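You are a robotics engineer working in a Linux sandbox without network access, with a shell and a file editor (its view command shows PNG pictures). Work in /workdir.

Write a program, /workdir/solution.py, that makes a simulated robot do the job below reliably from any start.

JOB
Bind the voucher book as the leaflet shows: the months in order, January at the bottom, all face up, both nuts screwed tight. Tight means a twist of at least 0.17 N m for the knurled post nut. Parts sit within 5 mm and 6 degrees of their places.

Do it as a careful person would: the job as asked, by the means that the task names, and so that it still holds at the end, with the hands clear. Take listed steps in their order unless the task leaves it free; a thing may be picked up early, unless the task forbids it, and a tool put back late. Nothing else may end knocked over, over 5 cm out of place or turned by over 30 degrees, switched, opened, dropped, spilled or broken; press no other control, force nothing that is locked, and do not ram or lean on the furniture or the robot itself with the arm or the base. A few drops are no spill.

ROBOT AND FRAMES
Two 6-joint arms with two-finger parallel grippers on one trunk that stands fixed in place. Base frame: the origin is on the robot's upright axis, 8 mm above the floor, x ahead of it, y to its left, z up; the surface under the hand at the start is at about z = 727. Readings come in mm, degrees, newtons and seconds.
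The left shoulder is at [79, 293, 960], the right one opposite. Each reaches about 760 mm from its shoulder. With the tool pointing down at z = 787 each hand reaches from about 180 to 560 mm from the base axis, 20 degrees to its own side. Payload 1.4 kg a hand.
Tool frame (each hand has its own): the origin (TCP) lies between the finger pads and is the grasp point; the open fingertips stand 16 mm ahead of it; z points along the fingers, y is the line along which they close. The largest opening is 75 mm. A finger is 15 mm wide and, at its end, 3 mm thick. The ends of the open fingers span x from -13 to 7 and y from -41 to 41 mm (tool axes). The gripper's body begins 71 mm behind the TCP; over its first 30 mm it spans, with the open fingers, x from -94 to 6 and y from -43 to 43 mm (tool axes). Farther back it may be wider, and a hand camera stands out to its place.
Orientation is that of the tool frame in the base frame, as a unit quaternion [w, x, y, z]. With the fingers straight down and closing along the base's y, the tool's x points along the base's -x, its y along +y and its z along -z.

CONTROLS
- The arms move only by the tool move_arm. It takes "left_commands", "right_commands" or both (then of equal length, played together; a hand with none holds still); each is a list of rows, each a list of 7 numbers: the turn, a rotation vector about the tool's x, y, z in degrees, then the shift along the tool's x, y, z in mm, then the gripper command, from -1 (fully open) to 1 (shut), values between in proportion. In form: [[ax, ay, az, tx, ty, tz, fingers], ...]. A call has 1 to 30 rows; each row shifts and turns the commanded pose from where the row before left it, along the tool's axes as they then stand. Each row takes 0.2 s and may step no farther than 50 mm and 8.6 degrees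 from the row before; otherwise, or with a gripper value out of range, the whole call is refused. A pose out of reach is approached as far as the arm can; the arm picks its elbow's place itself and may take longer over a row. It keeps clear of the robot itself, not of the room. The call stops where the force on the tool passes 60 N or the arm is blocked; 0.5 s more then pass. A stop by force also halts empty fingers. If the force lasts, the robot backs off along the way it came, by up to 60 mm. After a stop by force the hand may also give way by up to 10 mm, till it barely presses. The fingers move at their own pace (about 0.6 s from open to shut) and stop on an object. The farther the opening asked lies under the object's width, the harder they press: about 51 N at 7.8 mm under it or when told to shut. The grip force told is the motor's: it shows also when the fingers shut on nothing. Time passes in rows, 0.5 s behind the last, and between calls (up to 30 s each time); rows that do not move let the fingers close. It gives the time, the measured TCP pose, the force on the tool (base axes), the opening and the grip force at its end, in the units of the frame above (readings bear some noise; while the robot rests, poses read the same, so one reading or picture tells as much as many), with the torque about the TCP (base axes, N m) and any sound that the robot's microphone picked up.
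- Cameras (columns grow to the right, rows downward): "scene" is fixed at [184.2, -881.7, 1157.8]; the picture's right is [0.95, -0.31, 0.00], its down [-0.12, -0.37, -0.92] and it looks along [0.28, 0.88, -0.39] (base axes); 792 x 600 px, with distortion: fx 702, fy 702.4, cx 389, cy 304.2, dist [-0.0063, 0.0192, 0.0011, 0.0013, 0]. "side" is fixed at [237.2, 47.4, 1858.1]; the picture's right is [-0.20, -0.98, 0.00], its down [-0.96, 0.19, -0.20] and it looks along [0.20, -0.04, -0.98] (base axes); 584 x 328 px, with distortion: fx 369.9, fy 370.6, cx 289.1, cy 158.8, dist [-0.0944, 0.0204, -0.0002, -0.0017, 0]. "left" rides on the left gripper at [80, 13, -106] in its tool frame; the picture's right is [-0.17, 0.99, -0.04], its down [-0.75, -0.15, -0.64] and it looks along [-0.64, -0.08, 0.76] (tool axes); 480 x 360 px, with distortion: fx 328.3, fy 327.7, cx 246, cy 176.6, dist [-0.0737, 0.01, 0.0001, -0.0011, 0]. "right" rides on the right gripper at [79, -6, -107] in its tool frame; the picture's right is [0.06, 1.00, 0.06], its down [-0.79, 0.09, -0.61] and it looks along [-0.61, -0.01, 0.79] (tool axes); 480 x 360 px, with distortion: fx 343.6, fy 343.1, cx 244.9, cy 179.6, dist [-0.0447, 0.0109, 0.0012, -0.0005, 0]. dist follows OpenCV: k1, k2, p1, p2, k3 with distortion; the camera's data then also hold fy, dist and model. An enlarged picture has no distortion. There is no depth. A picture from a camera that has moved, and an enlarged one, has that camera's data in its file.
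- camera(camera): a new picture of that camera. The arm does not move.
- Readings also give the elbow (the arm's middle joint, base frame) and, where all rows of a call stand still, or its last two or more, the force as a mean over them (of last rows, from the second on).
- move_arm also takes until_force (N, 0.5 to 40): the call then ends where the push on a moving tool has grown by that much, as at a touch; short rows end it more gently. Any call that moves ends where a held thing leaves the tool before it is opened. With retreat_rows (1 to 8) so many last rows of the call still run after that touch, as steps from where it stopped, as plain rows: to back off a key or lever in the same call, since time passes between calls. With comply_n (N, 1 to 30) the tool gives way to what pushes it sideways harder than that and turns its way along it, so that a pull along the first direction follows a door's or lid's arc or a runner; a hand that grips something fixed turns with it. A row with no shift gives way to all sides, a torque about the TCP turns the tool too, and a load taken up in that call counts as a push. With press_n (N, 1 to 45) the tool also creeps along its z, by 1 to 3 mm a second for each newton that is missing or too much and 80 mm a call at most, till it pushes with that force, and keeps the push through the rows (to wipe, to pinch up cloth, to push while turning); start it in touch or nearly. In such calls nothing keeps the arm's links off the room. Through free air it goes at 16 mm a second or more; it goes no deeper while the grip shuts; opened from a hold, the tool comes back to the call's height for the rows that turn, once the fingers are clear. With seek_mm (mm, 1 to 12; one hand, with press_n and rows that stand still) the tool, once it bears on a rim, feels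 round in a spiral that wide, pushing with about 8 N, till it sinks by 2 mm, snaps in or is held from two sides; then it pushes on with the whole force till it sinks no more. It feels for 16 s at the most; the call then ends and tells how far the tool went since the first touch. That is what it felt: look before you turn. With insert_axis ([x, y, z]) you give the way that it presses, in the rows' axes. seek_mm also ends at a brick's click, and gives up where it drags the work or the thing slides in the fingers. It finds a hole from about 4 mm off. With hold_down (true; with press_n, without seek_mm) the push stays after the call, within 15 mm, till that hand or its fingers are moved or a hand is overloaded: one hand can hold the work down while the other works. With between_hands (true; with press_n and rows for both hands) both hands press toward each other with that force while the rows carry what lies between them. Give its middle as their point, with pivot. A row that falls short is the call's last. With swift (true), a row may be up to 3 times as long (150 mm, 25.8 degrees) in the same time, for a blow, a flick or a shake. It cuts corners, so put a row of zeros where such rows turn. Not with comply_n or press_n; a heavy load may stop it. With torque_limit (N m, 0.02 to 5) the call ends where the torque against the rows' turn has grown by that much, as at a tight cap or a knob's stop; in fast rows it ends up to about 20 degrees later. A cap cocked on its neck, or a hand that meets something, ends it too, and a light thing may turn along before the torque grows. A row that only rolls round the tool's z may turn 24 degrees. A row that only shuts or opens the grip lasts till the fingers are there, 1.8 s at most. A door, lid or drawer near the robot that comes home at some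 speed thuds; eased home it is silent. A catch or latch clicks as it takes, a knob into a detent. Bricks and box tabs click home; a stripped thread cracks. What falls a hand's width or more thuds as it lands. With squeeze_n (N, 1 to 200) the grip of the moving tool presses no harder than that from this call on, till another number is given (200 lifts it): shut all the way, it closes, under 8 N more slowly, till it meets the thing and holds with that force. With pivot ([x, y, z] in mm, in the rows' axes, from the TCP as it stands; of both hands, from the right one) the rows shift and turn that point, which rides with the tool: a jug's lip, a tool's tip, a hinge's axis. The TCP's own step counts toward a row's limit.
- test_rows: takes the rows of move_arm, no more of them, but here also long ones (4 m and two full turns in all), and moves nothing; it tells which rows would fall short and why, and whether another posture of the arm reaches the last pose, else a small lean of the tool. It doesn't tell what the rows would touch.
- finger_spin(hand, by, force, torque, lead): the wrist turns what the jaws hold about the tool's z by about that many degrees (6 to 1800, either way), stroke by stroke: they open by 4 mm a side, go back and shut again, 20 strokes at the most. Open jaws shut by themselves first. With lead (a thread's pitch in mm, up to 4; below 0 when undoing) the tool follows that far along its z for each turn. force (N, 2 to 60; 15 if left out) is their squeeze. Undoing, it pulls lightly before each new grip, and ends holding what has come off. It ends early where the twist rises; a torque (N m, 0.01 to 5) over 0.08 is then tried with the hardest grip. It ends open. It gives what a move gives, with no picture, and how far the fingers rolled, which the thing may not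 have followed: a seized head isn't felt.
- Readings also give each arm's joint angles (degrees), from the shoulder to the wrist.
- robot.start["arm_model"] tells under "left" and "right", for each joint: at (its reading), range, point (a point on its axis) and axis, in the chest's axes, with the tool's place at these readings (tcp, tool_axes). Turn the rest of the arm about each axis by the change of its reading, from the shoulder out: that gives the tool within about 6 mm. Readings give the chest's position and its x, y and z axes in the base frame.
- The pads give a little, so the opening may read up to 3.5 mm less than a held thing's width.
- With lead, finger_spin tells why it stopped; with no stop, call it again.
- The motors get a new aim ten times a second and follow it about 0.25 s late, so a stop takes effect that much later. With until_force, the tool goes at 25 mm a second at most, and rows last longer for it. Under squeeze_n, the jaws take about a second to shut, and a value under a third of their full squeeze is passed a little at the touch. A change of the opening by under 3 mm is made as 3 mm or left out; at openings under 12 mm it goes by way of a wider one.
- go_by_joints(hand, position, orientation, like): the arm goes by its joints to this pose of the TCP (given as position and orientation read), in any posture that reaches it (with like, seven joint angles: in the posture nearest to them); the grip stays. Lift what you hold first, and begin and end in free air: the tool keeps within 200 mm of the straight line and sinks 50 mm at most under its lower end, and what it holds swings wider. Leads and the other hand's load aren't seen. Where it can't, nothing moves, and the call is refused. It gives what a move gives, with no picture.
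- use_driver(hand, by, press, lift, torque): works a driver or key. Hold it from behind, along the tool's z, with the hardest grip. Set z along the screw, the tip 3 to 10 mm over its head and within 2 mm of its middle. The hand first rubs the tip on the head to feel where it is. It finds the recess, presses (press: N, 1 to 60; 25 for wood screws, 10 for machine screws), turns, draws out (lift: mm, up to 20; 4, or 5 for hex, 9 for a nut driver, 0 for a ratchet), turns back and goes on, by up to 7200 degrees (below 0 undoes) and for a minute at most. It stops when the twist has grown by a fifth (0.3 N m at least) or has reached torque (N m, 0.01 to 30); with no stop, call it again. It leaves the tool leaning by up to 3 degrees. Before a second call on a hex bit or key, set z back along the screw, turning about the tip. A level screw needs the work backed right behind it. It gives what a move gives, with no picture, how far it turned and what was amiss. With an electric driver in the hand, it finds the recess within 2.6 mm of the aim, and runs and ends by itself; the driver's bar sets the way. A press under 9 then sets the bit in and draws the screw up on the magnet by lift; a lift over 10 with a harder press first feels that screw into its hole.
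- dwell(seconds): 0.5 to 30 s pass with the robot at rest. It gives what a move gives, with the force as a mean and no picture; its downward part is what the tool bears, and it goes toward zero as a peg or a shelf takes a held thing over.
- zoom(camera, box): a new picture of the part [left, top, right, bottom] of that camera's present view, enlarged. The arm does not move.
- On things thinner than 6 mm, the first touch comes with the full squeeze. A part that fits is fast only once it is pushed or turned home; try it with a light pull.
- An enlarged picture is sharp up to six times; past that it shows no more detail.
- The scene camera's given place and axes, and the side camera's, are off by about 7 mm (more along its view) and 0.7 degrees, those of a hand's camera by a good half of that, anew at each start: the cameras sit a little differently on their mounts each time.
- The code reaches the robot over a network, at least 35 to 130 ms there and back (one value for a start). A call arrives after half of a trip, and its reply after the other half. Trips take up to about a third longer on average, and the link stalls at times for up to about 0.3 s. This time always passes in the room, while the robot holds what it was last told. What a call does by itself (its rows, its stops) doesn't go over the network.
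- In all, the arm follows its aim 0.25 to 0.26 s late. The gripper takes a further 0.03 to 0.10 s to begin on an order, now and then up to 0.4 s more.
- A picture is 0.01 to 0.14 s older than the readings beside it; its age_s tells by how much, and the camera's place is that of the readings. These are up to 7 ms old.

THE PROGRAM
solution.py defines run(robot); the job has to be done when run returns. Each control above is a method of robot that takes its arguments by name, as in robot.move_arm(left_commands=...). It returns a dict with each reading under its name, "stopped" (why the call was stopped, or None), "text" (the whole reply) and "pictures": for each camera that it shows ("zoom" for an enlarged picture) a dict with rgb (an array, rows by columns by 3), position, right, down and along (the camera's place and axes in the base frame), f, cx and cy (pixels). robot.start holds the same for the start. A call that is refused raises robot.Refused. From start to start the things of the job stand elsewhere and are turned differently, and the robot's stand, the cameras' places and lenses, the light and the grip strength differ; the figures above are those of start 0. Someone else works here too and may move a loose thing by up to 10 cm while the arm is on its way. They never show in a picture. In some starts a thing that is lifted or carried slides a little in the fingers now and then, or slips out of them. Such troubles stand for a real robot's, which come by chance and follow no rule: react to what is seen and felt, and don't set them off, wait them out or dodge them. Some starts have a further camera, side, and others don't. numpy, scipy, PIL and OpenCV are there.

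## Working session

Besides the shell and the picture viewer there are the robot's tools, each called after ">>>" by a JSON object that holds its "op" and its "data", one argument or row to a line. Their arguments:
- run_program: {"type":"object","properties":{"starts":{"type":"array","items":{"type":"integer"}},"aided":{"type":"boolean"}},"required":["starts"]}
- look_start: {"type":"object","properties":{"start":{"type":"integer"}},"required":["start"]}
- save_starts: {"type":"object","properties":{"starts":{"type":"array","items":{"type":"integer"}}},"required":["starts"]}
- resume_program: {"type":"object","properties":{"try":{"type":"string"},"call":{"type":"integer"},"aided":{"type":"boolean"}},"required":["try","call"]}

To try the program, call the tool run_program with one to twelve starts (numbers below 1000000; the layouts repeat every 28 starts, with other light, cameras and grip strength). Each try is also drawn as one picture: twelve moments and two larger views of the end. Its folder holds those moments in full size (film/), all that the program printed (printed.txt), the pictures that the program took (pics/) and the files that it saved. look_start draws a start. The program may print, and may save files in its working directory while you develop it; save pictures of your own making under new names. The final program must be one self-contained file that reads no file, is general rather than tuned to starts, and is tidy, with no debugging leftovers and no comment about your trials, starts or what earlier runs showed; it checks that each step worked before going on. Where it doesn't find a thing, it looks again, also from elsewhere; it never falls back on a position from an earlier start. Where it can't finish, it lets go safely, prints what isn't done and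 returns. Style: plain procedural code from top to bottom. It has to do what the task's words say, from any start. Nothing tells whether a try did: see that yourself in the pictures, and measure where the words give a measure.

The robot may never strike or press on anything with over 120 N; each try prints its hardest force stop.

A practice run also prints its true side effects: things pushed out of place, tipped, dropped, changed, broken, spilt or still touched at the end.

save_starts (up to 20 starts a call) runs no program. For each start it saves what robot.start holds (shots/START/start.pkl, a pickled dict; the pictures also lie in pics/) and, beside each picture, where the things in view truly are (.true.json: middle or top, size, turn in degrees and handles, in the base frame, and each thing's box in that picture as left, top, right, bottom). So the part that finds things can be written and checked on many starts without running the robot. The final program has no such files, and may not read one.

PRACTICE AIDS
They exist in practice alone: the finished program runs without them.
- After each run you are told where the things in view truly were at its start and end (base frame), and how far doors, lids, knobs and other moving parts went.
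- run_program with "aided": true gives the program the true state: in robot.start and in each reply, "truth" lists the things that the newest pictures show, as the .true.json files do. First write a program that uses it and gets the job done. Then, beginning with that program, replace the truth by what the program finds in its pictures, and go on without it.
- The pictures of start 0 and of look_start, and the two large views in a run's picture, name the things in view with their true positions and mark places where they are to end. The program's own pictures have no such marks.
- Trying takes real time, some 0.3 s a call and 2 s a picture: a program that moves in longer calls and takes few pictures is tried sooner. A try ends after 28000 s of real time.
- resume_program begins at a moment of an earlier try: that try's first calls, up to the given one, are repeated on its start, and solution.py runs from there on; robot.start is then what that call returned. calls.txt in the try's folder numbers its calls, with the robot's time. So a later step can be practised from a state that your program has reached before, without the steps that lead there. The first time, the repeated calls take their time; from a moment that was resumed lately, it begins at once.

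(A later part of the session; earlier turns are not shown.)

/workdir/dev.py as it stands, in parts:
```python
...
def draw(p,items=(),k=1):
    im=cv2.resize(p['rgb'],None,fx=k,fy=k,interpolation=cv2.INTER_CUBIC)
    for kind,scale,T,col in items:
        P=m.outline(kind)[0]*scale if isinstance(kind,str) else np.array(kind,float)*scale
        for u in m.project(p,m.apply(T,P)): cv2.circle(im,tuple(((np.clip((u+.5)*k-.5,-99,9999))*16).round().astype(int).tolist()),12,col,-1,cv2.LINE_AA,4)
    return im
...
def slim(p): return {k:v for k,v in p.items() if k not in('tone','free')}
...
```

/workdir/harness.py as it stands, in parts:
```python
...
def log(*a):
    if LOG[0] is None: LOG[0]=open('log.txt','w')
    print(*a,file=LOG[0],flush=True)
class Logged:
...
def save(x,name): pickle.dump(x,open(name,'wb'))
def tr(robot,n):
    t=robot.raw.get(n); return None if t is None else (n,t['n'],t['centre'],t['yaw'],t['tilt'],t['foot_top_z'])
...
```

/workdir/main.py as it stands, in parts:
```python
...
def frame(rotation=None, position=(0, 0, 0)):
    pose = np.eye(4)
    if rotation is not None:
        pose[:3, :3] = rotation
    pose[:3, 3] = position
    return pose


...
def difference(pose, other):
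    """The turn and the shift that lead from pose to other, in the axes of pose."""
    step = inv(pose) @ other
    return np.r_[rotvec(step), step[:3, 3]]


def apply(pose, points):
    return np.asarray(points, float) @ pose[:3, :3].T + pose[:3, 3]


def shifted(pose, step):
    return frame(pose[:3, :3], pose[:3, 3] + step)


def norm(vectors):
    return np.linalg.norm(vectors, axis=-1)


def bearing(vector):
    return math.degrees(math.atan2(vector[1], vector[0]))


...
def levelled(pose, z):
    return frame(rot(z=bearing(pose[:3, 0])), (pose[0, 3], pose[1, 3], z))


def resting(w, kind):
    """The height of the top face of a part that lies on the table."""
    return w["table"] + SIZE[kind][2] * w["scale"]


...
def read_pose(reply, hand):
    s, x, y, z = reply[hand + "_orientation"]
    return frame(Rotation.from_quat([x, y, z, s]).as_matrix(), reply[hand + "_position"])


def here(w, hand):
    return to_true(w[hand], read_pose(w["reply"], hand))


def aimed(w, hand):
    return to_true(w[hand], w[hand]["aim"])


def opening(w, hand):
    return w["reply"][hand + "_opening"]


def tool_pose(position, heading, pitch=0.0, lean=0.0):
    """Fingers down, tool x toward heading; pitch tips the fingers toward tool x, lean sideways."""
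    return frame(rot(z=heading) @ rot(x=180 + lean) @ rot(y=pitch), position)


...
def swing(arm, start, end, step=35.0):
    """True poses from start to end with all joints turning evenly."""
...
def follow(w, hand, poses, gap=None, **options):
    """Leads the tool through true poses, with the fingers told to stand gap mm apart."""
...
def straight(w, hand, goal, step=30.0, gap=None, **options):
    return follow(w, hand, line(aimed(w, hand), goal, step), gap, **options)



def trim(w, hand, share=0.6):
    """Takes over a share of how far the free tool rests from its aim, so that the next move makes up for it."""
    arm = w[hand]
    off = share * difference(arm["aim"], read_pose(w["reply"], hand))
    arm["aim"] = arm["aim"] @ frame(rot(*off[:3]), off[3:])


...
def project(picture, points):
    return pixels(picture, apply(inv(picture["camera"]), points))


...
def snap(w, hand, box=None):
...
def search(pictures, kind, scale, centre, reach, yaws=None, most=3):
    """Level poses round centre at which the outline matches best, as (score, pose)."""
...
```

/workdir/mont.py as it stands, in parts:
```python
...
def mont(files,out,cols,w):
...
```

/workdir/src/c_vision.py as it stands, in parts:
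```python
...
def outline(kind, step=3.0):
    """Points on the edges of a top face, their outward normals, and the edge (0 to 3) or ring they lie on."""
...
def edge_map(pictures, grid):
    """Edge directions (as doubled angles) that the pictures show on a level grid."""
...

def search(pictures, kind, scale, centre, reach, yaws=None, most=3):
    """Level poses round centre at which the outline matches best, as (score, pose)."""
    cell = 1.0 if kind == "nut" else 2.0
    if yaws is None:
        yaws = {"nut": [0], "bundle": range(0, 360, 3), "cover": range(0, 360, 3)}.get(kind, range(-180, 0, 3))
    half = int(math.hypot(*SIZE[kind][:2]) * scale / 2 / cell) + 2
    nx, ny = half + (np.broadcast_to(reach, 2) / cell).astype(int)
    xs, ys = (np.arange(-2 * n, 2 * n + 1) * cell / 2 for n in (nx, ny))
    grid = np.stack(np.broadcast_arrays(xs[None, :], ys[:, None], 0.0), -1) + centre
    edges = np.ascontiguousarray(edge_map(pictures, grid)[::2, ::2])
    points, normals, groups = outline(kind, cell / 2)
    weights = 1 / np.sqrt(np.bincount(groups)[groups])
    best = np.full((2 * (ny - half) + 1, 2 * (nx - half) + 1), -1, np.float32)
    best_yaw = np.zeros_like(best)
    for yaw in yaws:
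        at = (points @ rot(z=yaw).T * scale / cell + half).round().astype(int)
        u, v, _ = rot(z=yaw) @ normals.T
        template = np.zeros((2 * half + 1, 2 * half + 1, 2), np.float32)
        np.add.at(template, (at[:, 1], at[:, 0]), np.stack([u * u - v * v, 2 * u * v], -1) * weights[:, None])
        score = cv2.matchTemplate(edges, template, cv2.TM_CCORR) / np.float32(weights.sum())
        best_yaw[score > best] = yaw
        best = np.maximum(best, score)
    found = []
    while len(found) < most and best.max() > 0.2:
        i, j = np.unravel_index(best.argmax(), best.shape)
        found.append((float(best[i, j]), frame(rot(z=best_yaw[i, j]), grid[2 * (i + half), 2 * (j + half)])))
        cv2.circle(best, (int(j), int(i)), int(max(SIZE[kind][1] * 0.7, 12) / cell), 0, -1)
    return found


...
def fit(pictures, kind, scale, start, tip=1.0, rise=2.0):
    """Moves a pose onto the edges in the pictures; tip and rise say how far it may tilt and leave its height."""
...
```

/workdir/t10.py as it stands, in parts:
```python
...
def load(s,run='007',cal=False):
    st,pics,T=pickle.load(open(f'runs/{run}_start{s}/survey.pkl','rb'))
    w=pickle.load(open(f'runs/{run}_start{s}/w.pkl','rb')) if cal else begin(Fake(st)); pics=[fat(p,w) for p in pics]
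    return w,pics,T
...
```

```bash
cd /workdir && cat > L <<'E'
#!/bin/bash
d=$(ls -d /workdir/runs/* | tail -1); [ -n "$1" ] && d=$(ls -d /workdir/runs/$1 | tail -1)
sed 's/  */ /g; s/move_arm //; s/M=\[[^]]*\]//' $d/log.txt | grep -v -E "camera|zoom" | cut -c1-${W:-220}
E
chmod +x L; ./L
```

```text
 #113 t=163.5 l n=1 p=[522.6, 276.2, 745.6] F=[-2.77, -0.02, 2.57]  gap=62.0 grip=0.4 
 #114 t=165.2 l n=3 {'squeeze_n': 1} p=[523.3, 276.2, 745.8] F=[-3.63, -0.94, 1.87]  gap=56.1 grip=5.1 
 #115 t=166.6 l n=4 p=[523.3, 275.9, 789.4] F=[0.2, 0.5, -1.1]  gap=55.8 grip=4.3 
LOOK April 1.0 0.55 [ 0.82 1.07 -0.09 -0.98 -0.03 -1.69] ('April', 116, [524.0, 247.0, 771.0], -88.0, 2, [765.0, 777.0])
 #118 t=168.7 l n=5 p=[523.6, 275.7, 745.7] F=[-3.0, -0.5, 3.0]  gap=55.8 grip=3.9 
 #119 t=169.9 l n=2 p=[528.0, 275.9, 746.8] F=[0.51, 0.81, 3.11]  gap=70.0 grip=0.0 
 #120 t=171.0 l n=1 p=[525.9, 276.0, 746.3] F=[1.4, 1.67, 3.22]  gap=60.4 grip=0.1 
 #121 t=173.0 l n=3 {'squeeze_n': 2} p=[525.4, 275.8, 746.4] F=[1.23, 1.4, 2.7]  gap=56.1 grip=4.7 
 #122 t=174.4 l n=4 p=[523.1, 275.1, 790.8] F=[0.9, 0.3, -2.7]  gap=55.8 grip=4.1 
LOOK April 1.0 0.54 [ 0.21 2.62 -0.3 -0.06 0.04 -2.75] ('April', 123, [524.0, 245.0, 771.0], -88.0, 4, [763.0, 780.0])
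 #125 t=176.4 l n=5 p=[524.9, 275.2, 745.6] F=[-3.7, 0.1, 2.5]  gap=55.8 grip=4.6 
 #126 t=177.9 l n=2 p=[528.5, 275.0, 746.5] F=[-3.05, -0.7, 2.94]  gap=70.0 grip=0.2 
 #127 t=178.9 l n=1 p=[527.4, 275.0, 746.4] F=[0.01, 0.63, 2.73]  gap=60.7 grip=0.1 
 #128 t=180.5 l n=3 {'squeeze_n': 4} p=[525.6, 274.3, 746.0] F=[-0.37, 0.54, 2.61]  gap=55.8 grip=7.0 
 #129 t=182.0 l n=4 p=[524.3, 275.2, 790.5] F=[0.6, -0.3, -1.5]  gap=55.8 grip=7.5 
LOOK April 0.99 0.51 [-0.33 0.85 -0.35 1.24 -0.51 -1.17] ('April', 130, [525.0, 244.0, 773.0], -89.0, 1, [768.0, 779.0])
 #132 t=184.2 l n=5 p=[524.3, 274.8, 745.3] F=[-4.8, -0.9, 6.0]  gap=55.8 grip=6.8 
 #133 t=185.5 l n=2 p=[528.0, 275.1, 745.8] F=[-2.22, 0.17, 4.18]  gap=70.0 grip=0.0 
 #134 t=186.5 l n=1 p=[526.2, 274.9, 745.7] F=[-1.57, 0.74, 4.29]  gap=60.7 grip=0.1 
 #135 t=188.2 l n=3 {'squeeze_n': 7} p=[524.6, 274.8, 745.4] F=[-0.81, 1.87, 4.73]  gap=55.8 grip=5.7 
 #136 t=189.7 l n=4 p=[523.9, 275.1, 791.2] F=[-0.9, 0.5, -1.5]  gap=55.8 grip=5.0 
LOOK April 0.99 0.51 [-0.1 0.71 -0.18 1.44 0.03 -0.35] ('April', 137, [525.0, 243.0, 775.0], -89.0, 1, [770.0, 780.0])
 #139 t=191.8 l n=5 p=[525.4, 275.8, 745.5] F=[-4.0, 0.6, 4.0]  gap=55.8 grip=5.7 
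 #140 t=193.1 l n=2 p=[530.0, 275.7, 746.6] F=[0.91, 0.91, 4.07]  gap=70.0 grip=0.1 
 #141 t=194.2 l n=1 p=[528.3, 275.3, 746.0] F=[-1.54, -0.07, 3.31]  gap=61.1 grip=0.0 
 #142 t=195.8 l n=3 {'squeeze_n': 12} p=[527.4, 275.5, 746.2] F=[0.78, 1.28, 2.96]  gap=55.8 grip=15.2 
 #143 t=197.3 l n=4 p=[524.7, 273.9, 788.5] F=[0.3, 0.5, -1.8]  gap=55.8 grip=15.0 
LOOK April 0.99 0.49 [-0.38 0.76 -0.45 2.85 -0.28 -0.78] ('April', 144, [526.0, 241.0, 771.0], -89.0, 1, [766.0, 777.0])
 #146 t=199.3 l n=5 p=[526.0, 274.3, 745.8] F=[-3.4, -1.1, 3.8]  gap=55.8 grip=14.9 
 #147 t=200.6 l n=2 p=[530.5, 274.1, 747.0] F=[-0.49, 1.05, 4.44]  gap=69.6 grip=0.0 
```

View /workdir/v/a.jpg

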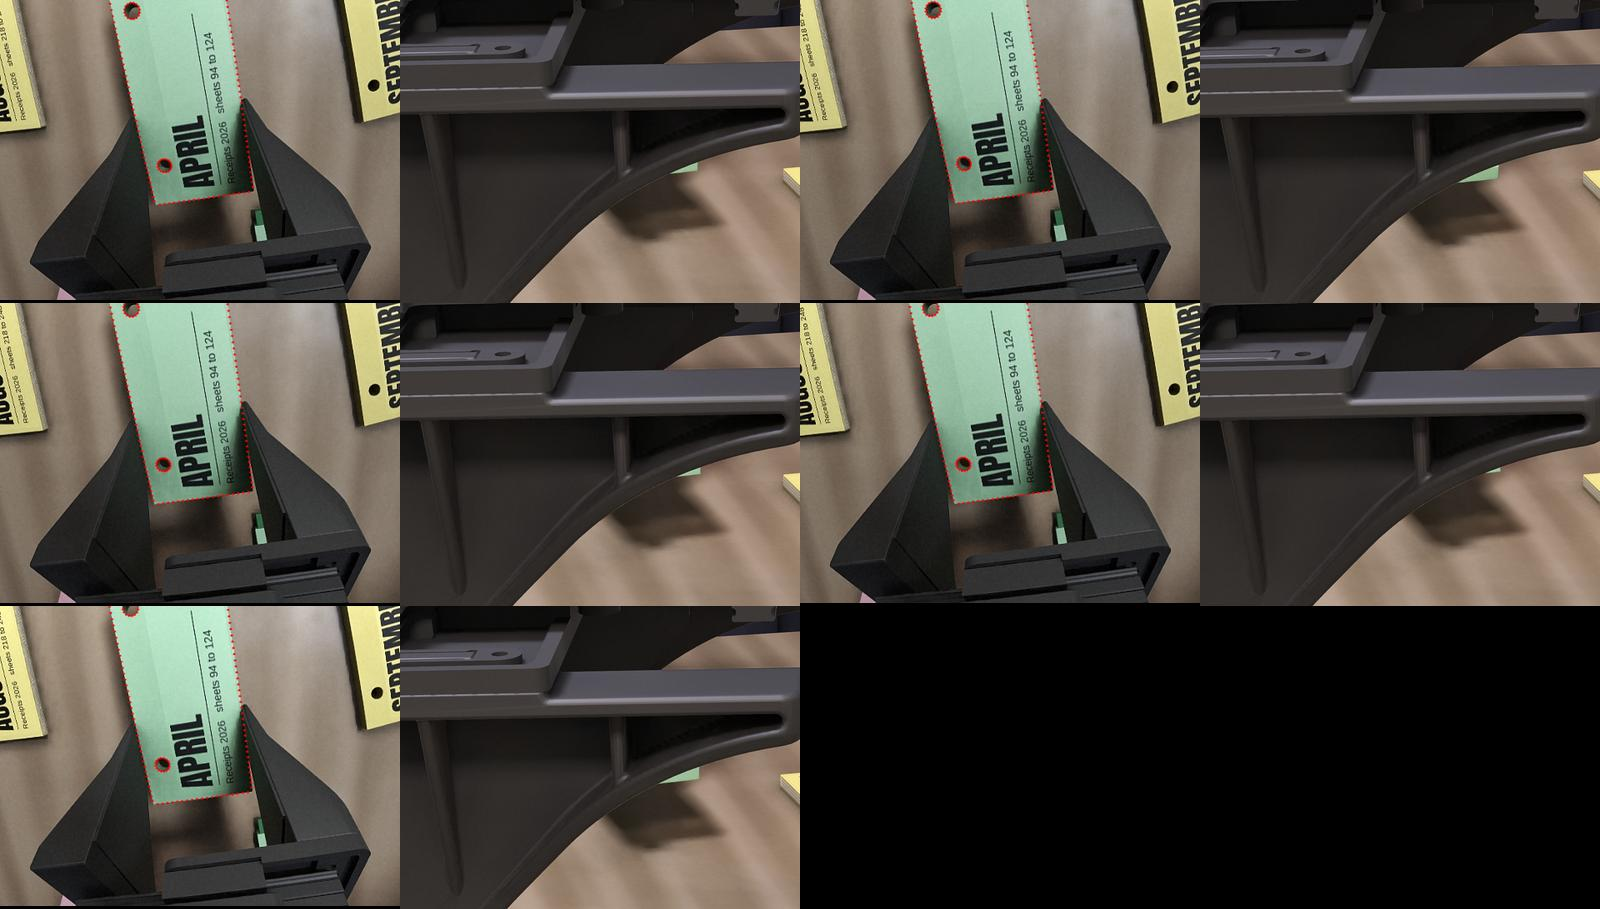

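```bash
cd /workdir && cat > solution.py <<'E'
import sys; sys.path.insert(0,'/workdir')
from harness import *
from m import *
def run(robot):
    w=pickle.load(open('/workdir/runs/009_start0/ck123.pkl','rb'));h='left';a=w[h];R=w['robot']=Logged(robot,143);w['reply']=robot.start;sc=w['scale'];shots=[];keep=[]
    a['aim']=read_pose(robot.start,h);a['gap']=0
    def go(P,gap=None): follow(w,h,swing(a,aimed(w,h),P)+[P],gap);trim(w,h)
    def look(n,P,kind='bundle'):
        p=snap(w,h);r=fit([p],kind,sc,P,2,4);r=fit([p],kind,sc,r['pose'],2,4);keep.append(slim(p))
        log('LOOK',n,round(r['score'],2),round(r['seen'],2),difference(P,r['pose']),tr(R,n));return r['pose'],p
    G=tool_pose((-25,0,8.4),0,25)
    go(shifted(aimed(w,h),120*UP));H,p=look('April',here(w,h)@inv(G));held=inv(here(w,h))@H
    D=levelled(w['D'],resting(w,'back'))
    for dx,dy,z in ((15,-50,140),(15,-35,136),(15,-22,134),(0,-22,134),(40,-22,134),(15,65,136)):
        go(D@frame(None,(dx,dy,z))@inv(held));H,p=look('April',here(w,h)@held)
        if dy==-50: D=fit([p],'back',sc,search([p],'back',sc,D[:3,3],12,np.arange(-6,7)+bearing(D[:3,0]))[0][1],.1,1)['pose']
        shots.append(draw(p,[('back',sc,D,(0,255,0)),(POSTS,sc,D,(255,0,0))]))
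        if dy==-22 and dx==15:
            for u,v in project(p,apply(D,POSTS*sc)): q=snap(w,h,(u-40,max(v-30,0),u+40,max(v-30,0)+60));keep.append(slim(q));shots.append(q['rgb'])
    mont(shots,'/workdir/v/a.jpg',4,480)
    w['D']=D;w['held']=held;n=R.n;del w['robot'];save(w,f'ck{n}.pkl');save(keep,'keep.pkl')
E
```

```text
(no output)
```

>>> {"op": "resume_program", "data": {
  "try": "010_start0",
  "call": 143,
  "aided": true
}}

```text
start 0: the program ran to its end; ended at 221 s after 16 calls; force stops 0; side effects: none; picture: runs/011_start0/film.png
truly, at the start (base frame, mm): voucher book back middle [532.0, 39.0, 789.0], turned -81.0 degrees; january receipt bundle middle [549.0, -152.0, 731.0], turned -89.0 degrees; february receipt bundle middle [784.0, 309.0, 731.0], turned -117.0 degrees; march receipt bundle middle [374.0, -357.0, 731.0], turned -118.0 degrees; april receipt bundle middle [525.0, 247.0, 731.0], turned -89.0 degrees; may receipt bundle middle [635.0, -344.0, 731.0], turned -99.0 degrees; june receipt bundle middle [460.0, 419.0, 731.0], turned -87.0 degrees; july receipt bundle middle [333.0, -126.0, 731.0], turned -65.0 degrees; august receipt bundle middle [661.0, 198.0, 731.0], turned -92.0 degrees; september receipt bundle middle [392.0, 225.0, 731.0], turned -82.0 degrees; october receipt bundle middle [515.0, -381.0, 731.0], turned -122.0 degrees; november receipt bundle middle [652.0, 400.0, 731.0], turned -86.0 degrees; december receipt bundle middle [656.0, -147.0, 731.0], turned -88.0 degrees; voucher book cover middle [644.0, 3.0, 741.0], turned 98.0 degrees; clamp bar middle [711.0, 19.0, 743.0], turned -85.0 degrees; knurled post nut middle [400.0, 37.0, 734.0], turned -120.0 degrees
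truly, at the end (base frame, mm): voucher book back middle [305.0, 120.0, 789.0], turned -119.0 degrees; january receipt bundle middle [549.0, -152.0, 731.0], turned -89.0 degrees; february receipt bundle middle [777.0, 309.0, 731.0], turned -116.0 degrees; march receipt bundle middle [374.0, -357.0, 731.0], turned -118.0 degrees; april receipt bundle middle [505.0, 224.0, 731.0], turned -77.0 degrees; may receipt bundle middle [635.0, -344.0, 731.0], turned -99.0 degrees; june receipt bundle middle [460.0, 419.0, 731.0], turned -87.0 degrees; july receipt bundle middle [333.0, -126.0, 731.0], turned -65.0 degrees; august receipt bundle middle [661.0, 198.0, 731.0], turned -92.0 degrees; september receipt bundle middle [392.0, 225.0, 731.0], turned -82.0 degrees; october receipt bundle middle [515.0, -381.0, 731.0], turned -122.0 degrees; november receipt bundle middle [636.0, 403.0, 731.0], turned -119.0 degrees; december receipt bundle middle [656.0, -147.0, 731.0], turned -88.0 degrees; voucher book cover middle [644.0, 3.0, 741.0], turned 98.0 degrees; clamp bar middle [711.0, 19.0, 743.0], turned -85.0 degrees; knurled post nut middle [400.0, 37.0, 734.0], turned -120.0 degrees
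```

```bash
cd /workdir && ./L | grep LOOK; ls runs/011*
```

```text
LOOK April 0.36 0.48 [ 0.64 2. 1.27 1.29 -0.89 -0.12] ('April', 145, [505.0, 224.0, 731.0], -77.0, 0, [727.0, 735.0])
LOOK April 0.25 0.46 [-0.41 -0.91 -2.41 0.37 -0.98 -0.99] ('April', 147, [505.0, 224.0, 731.0], -77.0, 0, [727.0, 735.0])
LOOK April 0.49 0.44 [ 0.07 -1.34 -0.36 1.26 -0.51 6.63] ('April', 149, [505.0, 224.0, 731.0], -77.0, 0, [727.0, 735.0])
LOOK April 0.44 0.54 [ -1.03 -0.08 0.34 -1.62 -2.33 -12.03] ('April', 151, [505.0, 224.0, 731.0], -77.0, 0, [727.0, 735.0])
LOOK April 0.24 0.46 [ 0.07 0.06 -1.89 -0.5 0.21 2.52] ('April', 155, [505.0, 224.0, 731.0], -77.0, 0, [727.0, 735.0])
LOOK April 0.42 0.49 [ 0.09 -0.39 0.61 -0.72 -2.59 -1.28] ('April', 157, [505.0, 224.0, 731.0], -77.0, 0, [727.0, 735.0])
LOOK April 0.56 0.51 [-0.48 -2.14 0.18 0.81 3.28 -7.15] ('April', 159, [505.0, 224.0, 731.0], -77.0, 0, [727.0, 735.0])
calls.txt
ck159.pkl
film
film.png
keep.pkl
log.txt
pics
printed.txt
solution.py
```

View /workdir/v/a.jpg

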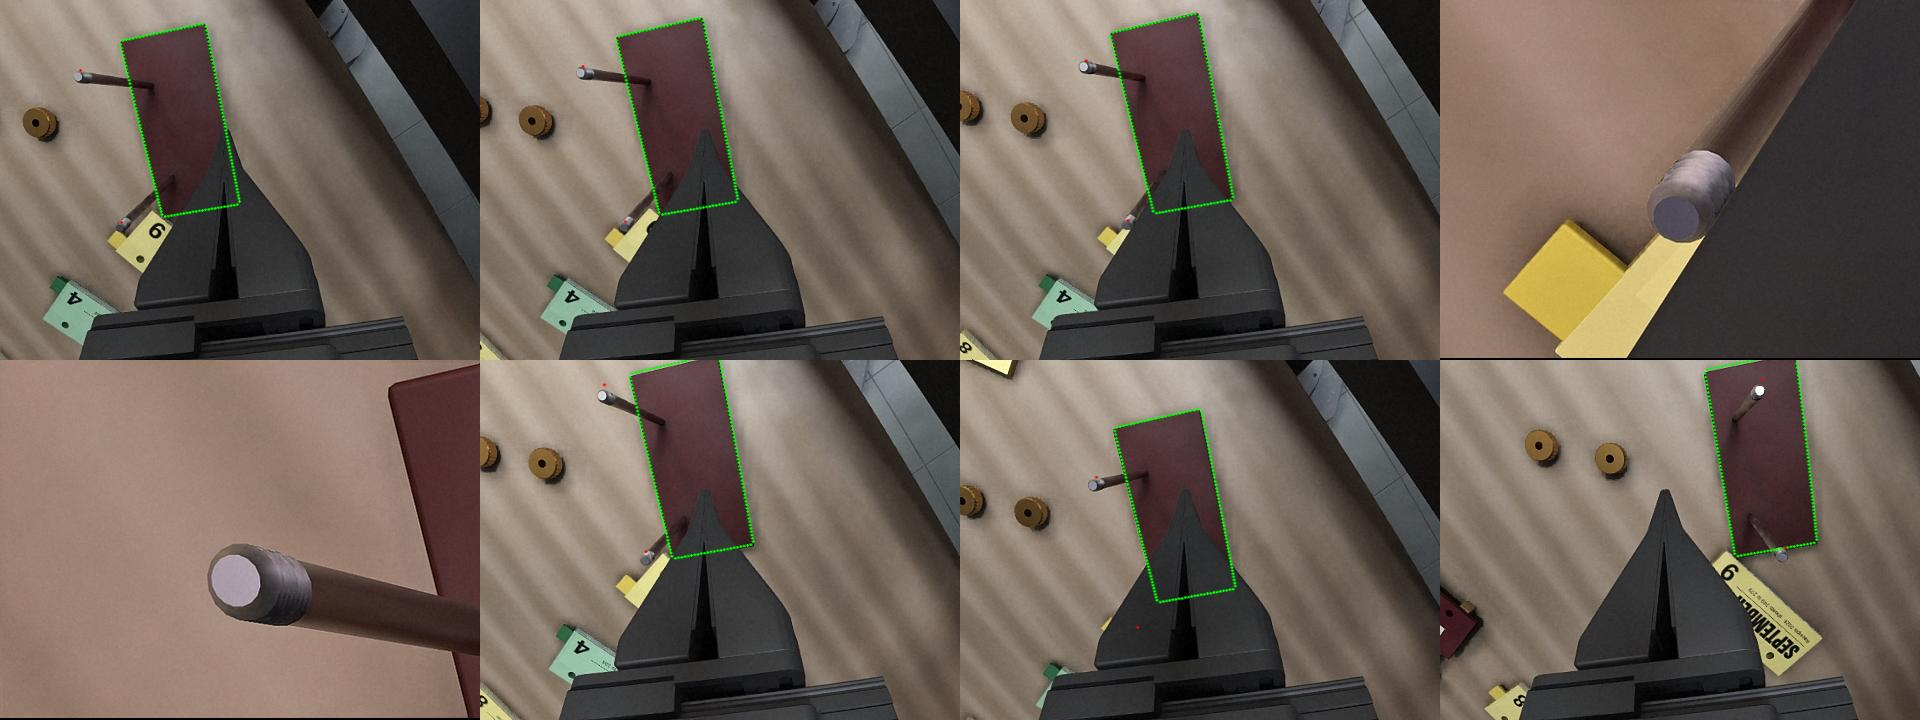

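```bash
cd /workdir && W=600 ./L | head -3; cat runs/011_start0/printed.txt | head
```

```text
 #144 t=209.7 l n=5 p=[522.3, 270.5, 911.0] F=[0.3, 0.2, -1.5]  gap=0.0 grip=26.1 
LOOK April 0.36 0.48 [ 0.64 2. 1.27 1.29 -0.89 -0.12] ('April', 145, [505.0, 224.0, 731.0], -77.0, 0, [727.0, 735.0])
 #146 t=213.1 l n=12 p=[265.0, 150.3, 883.3] F=[2.2, -0.5, -0.2]  gap=0.0 grip=26.8 
```

```bash
cd /workdir && cat > solution.py <<'E'
import sys; sys.path.insert(0,'/workdir')
from harness import *
from m import *
def run(robot):
    w=pickle.load(open('/workdir/runs/009_start0/ck123.pkl','rb'));h='left';a=w[h];R=w['robot']=Logged(robot,143);w['reply']=robot.start;sc=w['scale'];shots=[];keep=[]
    a['aim']=read_pose(robot.start,h);a['gap']=0
    for i in range(3): w['reply']=R.dwell(seconds=4)
    shots.append(snap(w,h)['rgb'])
    for i in range(7):
        follow(w,h,[shifted(aimed(w,h),15*UP)]);shots.append(snap(w,h)['rgb'])
    log(w['reply']['text'])
    mont(shots,'/workdir/v/a.jpg',4,300)
E
```

```text
(no output)
```

>>> {"op": "resume_program", "data": {
  "try": "010_start0",
  "call": 143,
  "aided": true
}}

```text
start 0: the program ran to its end; ended at 229 s after 18 calls; force stops 0; side effects: none; picture: runs/012_start0/film.png
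truly, at the start (base frame, mm): voucher book back middle [532.0, 39.0, 789.0], turned -81.0 degrees; january receipt bundle middle [549.0, -152.0, 731.0], turned -89.0 degrees; february receipt bundle middle [784.0, 309.0, 731.0], turned -117.0 degrees; march receipt bundle middle [374.0, -357.0, 731.0], turned -118.0 degrees; april receipt bundle middle [525.0, 247.0, 731.0], turned -89.0 degrees; may receipt bundle middle [635.0, -344.0, 731.0], turned -99.0 degrees; june receipt bundle middle [460.0, 419.0, 731.0], turned -87.0 degrees; july receipt bundle middle [333.0, -126.0, 731.0], turned -65.0 degrees; august receipt bundle middle [661.0, 198.0, 731.0], turned -92.0 degrees; september receipt bundle middle [392.0, 225.0, 731.0], turned -82.0 degrees; october receipt bundle middle [515.0, -381.0, 731.0], turned -122.0 degrees; november receipt bundle middle [652.0, 400.0, 731.0], turned -86.0 degrees; december receipt bundle middle [656.0, -147.0, 731.0], turned -88.0 degrees; voucher book cover middle [644.0, 3.0, 741.0], turned 98.0 degrees; clamp bar middle [711.0, 19.0, 743.0], turned -85.0 degrees; knurled post nut middle [400.0, 37.0, 734.0], turned -120.0 degrees
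truly, at the end (base frame, mm): voucher book back middle [305.0, 120.0, 789.0], turned -119.0 degrees; january receipt bundle middle [549.0, -152.0, 731.0], turned -89.0 degrees; february receipt bundle middle [777.0, 309.0, 731.0], turned -116.0 degrees; march receipt bundle middle [374.0, -357.0, 731.0], turned -118.0 degrees; april receipt bundle middle [505.0, 224.0, 731.0], turned -77.0 degrees; may receipt bundle middle [635.0, -344.0, 731.0], turned -99.0 degrees; june receipt bundle middle [460.0, 419.0, 731.0], turned -87.0 degrees; july receipt bundle middle [333.0, -126.0, 731.0], turned -65.0 degrees; august receipt bundle middle [661.0, 198.0, 731.0], turned -92.0 degrees; september receipt bundle middle [392.0, 225.0, 731.0], turned -82.0 degrees; october receipt bundle middle [515.0, -381.0, 731.0], turned -122.0 degrees; november receipt bundle middle [636.0, 403.0, 731.0], turned -119.0 degrees; december receipt bundle middle [656.0, -147.0, 731.0], turned -88.0 degrees; voucher book cover middle [644.0, 3.0, 741.0], turned 98.0 degrees; clamp bar middle [711.0, 19.0, 743.0], turned -85.0 degrees; knurled post nut middle [400.0, 37.0, 734.0], turned -120.0 degrees
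```

```bash
cd /workdir && ./L | grep -v "dwell r" | head -22
```

```text
 #144 t=212.7 dwell l n=0 {'seconds': 4} p=[524.1, 273.1, 789.3] F=[3.1, 1.33, -1.28]  gap=0.0 grip=25.9 
 []
 #145 t=217.3 dwell l n=0 {'seconds': 4} p=[524.1, 273.1, 789.3] F=[3.02, 1.13, -1.27]  gap=0.0 grip=26.1 
 []
 #146 t=222.0 dwell l n=0 {'seconds': 4} p=[524.1, 273.1, 789.3] F=[3.05, 1.15, -1.1]  gap=0.0 grip=26.8 
 []
 #148 t=223.0 l n=1 p=[523.3, 273.0, 804.8] F=[-0.5, -0.2, -0.8]  gap=0.0 grip=26.4 
 #150 t=224.0 l n=1 p=[523.7, 272.7, 820.4] F=[-0.4, 0.4, -1.5]  gap=0.0 grip=26.7 
 #152 t=225.0 l n=1 p=[522.7, 272.7, 835.9] F=[-2.8, 0.0, -0.9]  gap=0.0 grip=26.5 
 #154 t=226.0 l n=1 p=[522.7, 272.8, 851.2] F=[3.2, 1.0, -2.0]  gap=0.0 grip=26.7 
 #156 t=227.1 l n=1 p=[523.6, 273.6, 865.8] F=[-0.4, -0.4, -1.2]  gap=0.0 grip=26.4 
 #158 t=228.1 l n=1 p=[522.0, 272.3, 880.8] F=[3.5, 1.7, -0.7]  gap=0.0 grip=26.7 
 #160 t=229.1 l n=1 p=[522.5, 272.5, 895.0] F=[0.1, 0.3, -0.7]  gap=0.0 grip=26.8 
clock: 229.1
left_position: [522.5, 272.5, 895.0]
left_orientation: [-0.136, -0.687, 0.689, -0.187]
left_wrist_force: [0.1, 0.3, -0.7]
left_moment: [-0.03, -0.03, -0.01]
left_opening: 0.0
left_finger_force: 26.8
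left_joint angles: [-10.8, 46.7, 0.0, 66.8, 67.3, 63.3, 78.9]
left_elbow: [268.0, 339.9, 1140.9]
```

View /workdir/v/a.jpg

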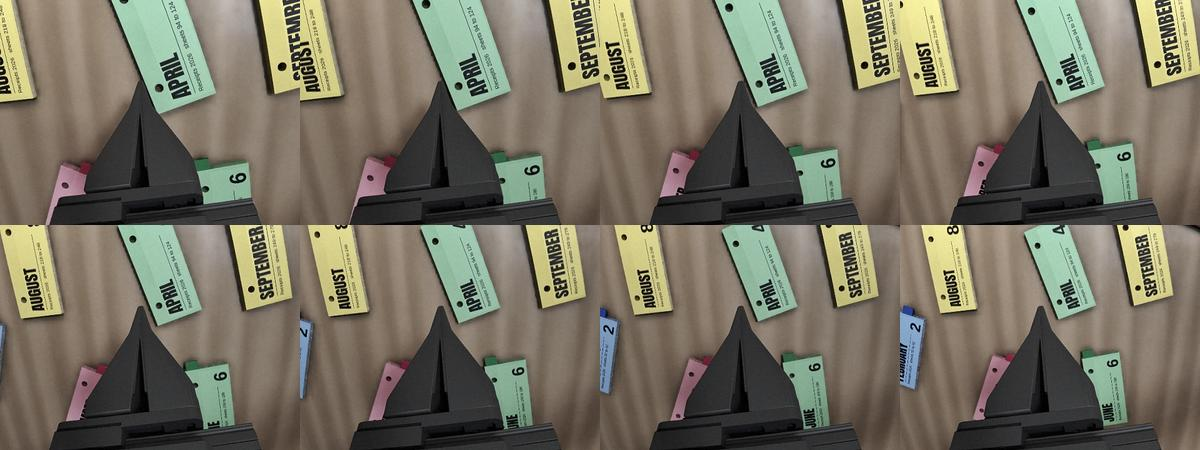

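```bash
cd /workdir && sed -n '141,145p' runs/012_start0/calls.txt; cat > solution.py <<'E'
import sys; sys.path.insert(0,'/workdir')
from harness import *
from m import *
def run(robot):
    w=pickle.load(open('/workdir/runs/009_start0/ck123.pkl','rb'));h='left';a=w[h];R=w['robot']=Logged(robot,112);w['reply']=robot.start;sc=w['scale'];shots=[]
    a['aim']=read_pose(robot.start,h);a['gap']=70
    def look(n,P,kind='bundle'):
        p=snap(w,h);r=fit([p],kind,sc,P,2,4);r=fit([p],kind,sc,r['pose'],2,4);shots.append(draw(p,[(kind,sc,r['pose'],(255,0,0))]))
        log('LOOK',f,round(w['reply']['clock']),opening(w,h),w['reply']['left_finger_force'],round(r['score'],2),difference(P,r['pose']),tr(R,n)[2:]);return r['pose']
    G=tool_pose((-25,0,8.4),0,25);P=aimed(w,h)
    for f in (2,5,8,12,18):
        follow(w,h,[P],62)
        follow(w,h,[P]*3,0,squeeze_n=f)
        straight(w,h,shifted(P,18*UP),15);look('April',here(w,h)@inv(G))
        for t in (3,8,20):
            w['reply']=R.dwell(seconds=t);look('April',here(w,h)@inv(G))
        if opening(w,h)<10: break
        straight(w,h,P,10);follow(w,h,[P]*2,70)
    mont(shots,'/workdir/v/a.jpg',4,300)
E
```

```text
141 194.2 s move_arm
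142 195.8 s move_arm
143 208.1 s move_arm
144 212.7 s dwell
145 217.3 s dwell
```

>>> {"op": "resume_program", "data": {
  "try": "009_start0",
  "call": 112,
  "aided": true
}}

```text
start 0: the program ran to its end; ended at 363 s after 60 calls; force stops 0; side effects: none; picture: runs/013_start0/film.png
truly, at the start (base frame, mm): voucher book back middle [532.0, 39.0, 789.0], turned -81.0 degrees; january receipt bundle middle [549.0, -152.0, 731.0], turned -89.0 degrees; february receipt bundle middle [784.0, 309.0, 731.0], turned -117.0 degrees; march receipt bundle middle [374.0, -357.0, 731.0], turned -118.0 degrees; april receipt bundle middle [525.0, 247.0, 731.0], turned -89.0 degrees; may receipt bundle middle [635.0, -344.0, 731.0], turned -99.0 degrees; june receipt bundle middle [460.0, 419.0, 731.0], turned -87.0 degrees; july receipt bundle middle [333.0, -126.0, 731.0], turned -65.0 degrees; august receipt bundle middle [661.0, 198.0, 731.0], turned -92.0 degrees; september receipt bundle middle [392.0, 225.0, 731.0], turned -82.0 degrees; october receipt bundle middle [515.0, -381.0, 731.0], turned -122.0 degrees; november receipt bundle middle [652.0, 400.0, 731.0], turned -86.0 degrees; december receipt bundle middle [656.0, -147.0, 731.0], turned -88.0 degrees; voucher book cover middle [644.0, 3.0, 741.0], turned 98.0 degrees; clamp bar middle [711.0, 19.0, 743.0], turned -85.0 degrees; knurled post nut middle [400.0, 37.0, 734.0], turned -120.0 degrees
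truly, at the end (base frame, mm): voucher book back middle [305.0, 120.0, 789.0], turned -119.0 degrees; january receipt bundle middle [549.0, -152.0, 731.0], turned -89.0 degrees; february receipt bundle middle [777.0, 309.0, 731.0], turned -116.0 degrees; march receipt bundle middle [374.0, -357.0, 731.0], turned -118.0 degrees; april receipt bundle middle [524.0, 244.0, 731.0], turned -91.0 degrees; may receipt bundle middle [635.0, -344.0, 731.0], turned -99.0 degrees; june receipt bundle middle [460.0, 419.0, 731.0], turned -87.0 degrees; july receipt bundle middle [333.0, -126.0, 731.0], turned -65.0 degrees; august receipt bundle middle [661.0, 198.0, 731.0], turned -92.0 degrees; september receipt bundle middle [392.0, 225.0, 731.0], turned -82.0 degrees; october receipt bundle middle [515.0, -381.0, 731.0], turned -122.0 degrees; november receipt bundle middle [636.0, 403.0, 731.0], turned -119.0 degrees; december receipt bundle middle [656.0, -147.0, 731.0], turned -88.0 degrees; voucher book cover middle [644.0, 3.0, 741.0], turned 98.0 degrees; clamp bar middle [711.0, 19.0, 743.0], turned -85.0 degrees; knurled post nut middle [400.0, 37.0, 734.0], turned -120.0 degrees
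```

```bash
cd /workdir && ./L | grep LOOK
```

```text
LOOK 2 166 56.1 4.3 1.0 [ 0.4 1.24 0. -0.82 -0.02 -1.57] ([525.0, 247.0, 741.0], -88.0, 2, [735.0, 747.0])
LOOK 2 170 55.8 4.6 1.0 [ 0.46 1.11 0.01 -0.78 -0.09 -1.51] ([525.0, 247.0, 741.0], -88.0, 2, [735.0, 747.0])
LOOK 2 179 55.8 5.1 1.0 [ 0.46 1.11 0.01 -0.8 -0.08 -1.54] ([525.0, 247.0, 741.0], -88.0, 2, [735.0, 747.0])
LOOK 2 200 55.8 4.6 1.0 [ 0.49 1.19 -0. -0.81 -0.08 -1.56] ([525.0, 247.0, 741.0], -88.0, 2, [735.0, 747.0])
LOOK 5 206 56.1 7.1 0.98 [-0.4 1.1 -1.05 -0.16 -0.35 -1.33] ([526.0, 246.0, 740.0], -89.0, 2, [735.0, 746.0])
LOOK 5 210 56.1 7.2 1.0 [-0.41 1.16 -0.97 -0.25 -0.22 -1.36] ([526.0, 246.0, 740.0], -89.0, 2, [734.0, 746.0])
LOOK 5 219 56.1 6.8 1.0 [-0.39 1.28 -0.95 -0.23 -0.22 -1.4 ] ([526.0, 246.0, 740.0], -89.0, 2, [734.0, 746.0])
LOOK 5 240 56.1 7.1 0.98 [-0.36 1.25 -0.98 -0.28 -0.23 -1.48] ([526.0, 246.0, 740.0], -89.0, 2, [734.0, 746.0])
LOOK 8 246 56.1 9.0 0.99 [-0.84 0.84 -1.87 0.07 -0.62 -1.33] ([525.0, 246.0, 742.0], -90.0, 1, [737.0, 747.0])
LOOK 8 250 56.1 8.9 1.0 [-0.79 0.88 -1.85 0.03 -0.58 -1.27] ([525.0, 246.0, 742.0], -90.0, 1, [736.0, 747.0])
LOOK 8 258 56.1 9.3 1.0 [-0.8 1. -1.83 0.02 -0.59 -1.39] ([525.0, 246.0, 742.0], -90.0, 2, [736.0, 747.0])
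LOOK 8 279 56.1 9.3 1.0 [-0.67 1.14 -1.95 -0.01 -0.54 -1.53] ([525.0, 246.0, 742.0], -90.0, 2, [736.0, 747.0])
LOOK 12 286 56.1 8.7 1.0 [-0.39 1.55 -2.24 -0.05 -1.01 -1.69] ([525.0, 246.0, 742.0], -91.0, 2, [735.0, 748.0])
LOOK 12 289 56.1 9.1 1.0 [-0.31 1.57 -2.27 -0.08 -0.99 -1.64] ([525.0, 246.0, 742.0], -91.0, 2, [735.0, 748.0])
LOOK 12 298 56.1 8.6 1.0 [-0.32 1.72 -2.23 -0.08 -1.08 -1.75] ([525.0, 246.0, 741.0], -91.0, 2, [735.0, 748.0])
LOOK 12 319 56.1 8.5 1.0 [-0.26 1.74 -2.28 -0.16 -1.03 -2. ] ([525.0, 246.0, 741.0], -91.0, 3, [735.0, 748.0])
LOOK 18 326 55.8 14.3 0.94 [ 1.47 2.03 -2.24 1.14 -0.47 0.82] ([525.0, 244.0, 743.0], -91.0, 4, [735.0, 751.0])
LOOK 18 330 55.4 15.3 0.92 [ 1.35 2.13 -2.24 1.22 -0.45 0.9 ] ([525.0, 244.0, 743.0], -91.0, 4, [735.0, 751.0])
LOOK 18 339 55.4 15.2 0.93 [ 1.56 2.34 -2.23 1.22 -0.44 0.76] ([525.0, 244.0, 743.0], -91.0, 4, [735.0, 751.0])
LOOK 18 360 55.4 14.9 0.92 [ 1.46 2.46 -2.21 1.21 -0.42 0.59] ([525.0, 244.0, 743.0], -91.0, 4, [735.0, 751.0])
```

```bash
cd /workdir && python3 - <<'E'
s=open('src/c_vision.py').read()
i=s.index('def search(');j=s.index('    found = []\n    while len(found) < most')
s=s[:i]+'''def level_grid(centre, nx, ny, cell):
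    xs, ys = (np.arange(-n, n + 1) * cell for n in (nx, ny))
    return np.stack(np.broadcast_arrays(xs[None, :], ys[:, None], 0.0), -1) + centre


def match(edges, points, normals, weights, half):
    """How well edge points, given in cells and at most half from their middle, match at each place of an edge map."""
    at = (points + half).round().astype(int)
    u, v, _ = normals.T
    template = np.zeros((2 * half + 1, 2 * half + 1, 2), np.float32)
    np.add.at(template, (at[:, 1], at[:, 0]), np.stack([u * u - v * v, 2 * u * v], -1) * weights[:, None])
    return cv2.matchTemplate(edges, template, cv2.TM_CCORR) / np.float32(weights.sum())


def find_tip(picture, guess, scale):
    """The middle of a post's flat tip within 8 mm of the guess and at its height, and the score of the match."""
    eye, cell, half = picture["camera"][:3, 3], 0.16, 90
    away = bearing(guess - eye)
    rows = [(angle, 1.75, 0) for angle in range(0, 360, 10)] + [(angle, 2.9, 2) for angle in range(-90, 91, 6)]
    rows += [(angle, 2.85, depth) for angle in (-90, 90) for depth in range(3, 26)]
    normals = np.array([rot(z=away + angle)[:, 0] for angle, _, _ in rows])
    points = guess + scale * np.array([radius * n - depth * UP for n, (_, radius, depth) in zip(normals, rows)])
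    points = eye + (points - eye) * ((guess[2] - eye[2]) / (points[:, 2:] - eye[2]))
    grid = level_grid(guess, half + 50, half + 50, cell)
    scores = match(edge_map([picture], grid), np.clip((points - guess) / cell, -half, half), normals,
                   np.ones(len(rows)), half)
    i, j = np.unravel_index(scores.argmax(), scores.shape)
    return grid[i + half, j + half], float(scores[i, j])


def search(pictures, kind, scale, centre, reach, yaws=None, most=3):
    """Level poses round centre at which the outline matches best, as (score, pose)."""
    cell = 1.0 if kind == "nut" else 2.0
    if yaws is None:
        yaws = {"nut": [0], "bundle": range(0, 360, 3), "cover": range(0, 360, 3)}.get(kind, range(-180, 0, 3))
    half = int(math.hypot(*SIZE[kind][:2]) * scale / 2 / cell) + 2
    nx, ny = half + (np.broadcast_to(reach, 2) / cell).astype(int)
    grid = level_grid(centre, 2 * nx, 2 * ny, cell / 2)
    edges = np.ascontiguousarray(edge_map(pictures, grid)[::2, ::2])
    points, normals, groups = outline(kind, cell / 2)
    weights = 1 / np.sqrt(np.bincount(groups)[groups])
    best = np.full((2 * (ny - half) + 1, 2 * (nx - half) + 1), -1, np.float32)
    best_yaw = np.zeros_like(best)
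    for yaw in yaws:
        score = match(edges, points @ rot(z=yaw).T * scale / cell, normals @ rot(z=yaw).T, weights, half)
        best_yaw[score > best] = yaw
        best = np.maximum(best, score)
'''+s[j:]
open('src/c_vision.py','w').write(s)
E
cat > solution.py <<'E'
import sys; sys.path.insert(0,'/workdir')
from harness import *
from m import *
def run(robot):
    w=pickle.load(open('/workdir/runs/009_start0/ck123.pkl','rb'));h='left';a=w[h];R=w['robot']=Logged(robot,112);w['reply']=robot.start;sc=w['scale'];shots=[];keep=[]
    D=pickle.load(open('/workdir/runs/011_start0/ck159.pkl','rb'))['D']
    a['aim']=read_pose(robot.start,h);a['gap']=70
    def go(P,gap=None): follow(w,h,swing(a,aimed(w,h),P),gap);trim(w,h)
    def hold(held):
        p=snap(w,h);r=fit([p],'bundle',sc,p['tool']@held,4,4);r=fit([p],'bundle',sc,r['pose'],4,4);keep.append(slim(p));new=inv(p['tool'])@r['pose']
        log('HELD',round(r['score'],2),difference(held,new),tr(R,'April')[2:],tr(R,'back') and tr(R,'back')[2:]);return new,draw(p,[('bundle',sc,r['pose'],(255,0,0))]),p
    G=tool_pose((-25,0,8.4),0,25);P=shifted(aimed(w,h),-1*UP)
    follow(w,h,[P]*3,0,squeeze_n=6)
    straight(w,h,shifted(P,160*UP));held,_,_=hold(inv(G))
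    D=levelled(D,resting(w,'back')+1);top=D@frame(None,(0,0,118*sc));holes=np.array([(-40,18,-8),(40,18,-8)])*sc
    for off in ((0,0,0),(0,1.8,0),(1.8,0,0),(0,-3.5,0)):
        V=top@inv(frame(rot(z=17),(-73,15,-18))@frame(None,(40,-18,0)))
        go(shifted(V@inv(held),8*UP));go(V@inv(held));held,im,p=hold(held);shots.append(im);tips=[]
        for g in apply(top,np.array([(-40,18,0),(40,18,0)])*sc):
            u,v=project(p,g);u=np.clip(u,60,420);v=np.clip(v,45,315);q=snap(w,h,(u-60,v-45,u+60,v+45));keep.append(slim(q));t,s=find_tip(q,g,sc);tips.append(t);log('TIP',t-g,round(s,2))
            if off==(0,0,0): shots.append(draw(q,[([t],1,np.eye(4),(255,0,0))]))
        log('SEP',norm(tips[1]-tips[0])/sc)
        top=frame(rot(z=bearing(tips[1]-tips[0])),np.mean(tips,0))@frame(None,(0,-18*sc,0))
        def at(z): return top@frame(None,np.array(off)+(0,0,z+8*sc))@inv(held)
        def err(): e=apply(inv(top)@here(w,h)@held,holes)-holes*(1,1,0);log('ERR',e.ravel());return e
        go(at(8));err();go(at(4));err()
        for z in (1.5,-3,-9):
            go(at(z));err()
            if z<0: new,im,_=hold(held);shots.append(im)
        straight(w,h,at(14),6);trim(w,h);held,_,_=hold(new)
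    mont(shots,'/workdir/v/a.jpg',5,380);save(keep,'keep.pkl')
E
```

```text
(no output)
```

>>> {"op": "resume_program", "data": {
  "try": "009_start0",
  "call": 112,
  "aided": true
}}

```text
start 0: the program ran to its end; ended at 207 s after 59 calls; force stops 0; side effects: none; picture: runs/014_start0/film.png
truly, at the start (base frame, mm): voucher book back middle [532.0, 39.0, 789.0], turned -81.0 degrees; january receipt bundle middle [549.0, -152.0, 731.0], turned -89.0 degrees; february receipt bundle middle [784.0, 309.0, 731.0], turned -117.0 degrees; march receipt bundle middle [374.0, -357.0, 731.0], turned -118.0 degrees; april receipt bundle middle [525.0, 247.0, 731.0], turned -89.0 degrees; may receipt bundle middle [635.0, -344.0, 731.0], turned -99.0 degrees; june receipt bundle middle [460.0, 419.0, 731.0], turned -87.0 degrees; july receipt bundle middle [333.0, -126.0, 731.0], turned -65.0 degrees; august receipt bundle middle [661.0, 198.0, 731.0], turned -92.0 degrees; september receipt bundle middle [392.0, 225.0, 731.0], turned -82.0 degrees; october receipt bundle middle [515.0, -381.0, 731.0], turned -122.0 degrees; november receipt bundle middle [652.0, 400.0, 731.0], turned -86.0 degrees; december receipt bundle middle [656.0, -147.0, 731.0], turned -88.0 degrees; voucher book cover middle [644.0, 3.0, 741.0], turned 98.0 degrees; clamp bar middle [711.0, 19.0, 743.0], turned -85.0 degrees; knurled post nut middle [400.0, 37.0, 734.0], turned -120.0 degrees
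truly, at the end (base frame, mm): voucher book back middle [305.0, 120.0, 789.0], turned -119.0 degrees; january receipt bundle middle [549.0, -152.0, 731.0], turned -89.0 degrees; february receipt bundle middle [777.0, 309.0, 731.0], turned -116.0 degrees; march receipt bundle middle [374.0, -357.0, 731.0], turned -118.0 degrees; april receipt bundle middle [526.0, 250.0, 731.0], turned -89.0 degrees; may receipt bundle middle [635.0, -344.0, 731.0], turned -99.0 degrees; june receipt bundle middle [460.0, 419.0, 731.0], turned -87.0 degrees; july receipt bundle middle [333.0, -126.0, 731.0], turned -65.0 degrees; august receipt bundle middle [661.0, 198.0, 731.0], turned -92.0 degrees; september receipt bundle middle [392.0, 225.0, 731.0], turned -82.0 degrees; october receipt bundle middle [515.0, -381.0, 731.0], turned -122.0 degrees; november receipt bundle middle [636.0, 403.0, 731.0], turned -119.0 degrees; december receipt bundle middle [656.0, -147.0, 731.0], turned -88.0 degrees; voucher book cover middle [644.0, 3.0, 741.0], turned 98.0 degrees; clamp bar middle [711.0, 19.0, 743.0], turned -85.0 degrees; knurled post nut middle [400.0, 37.0, 734.0], turned -120.0 degrees
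```

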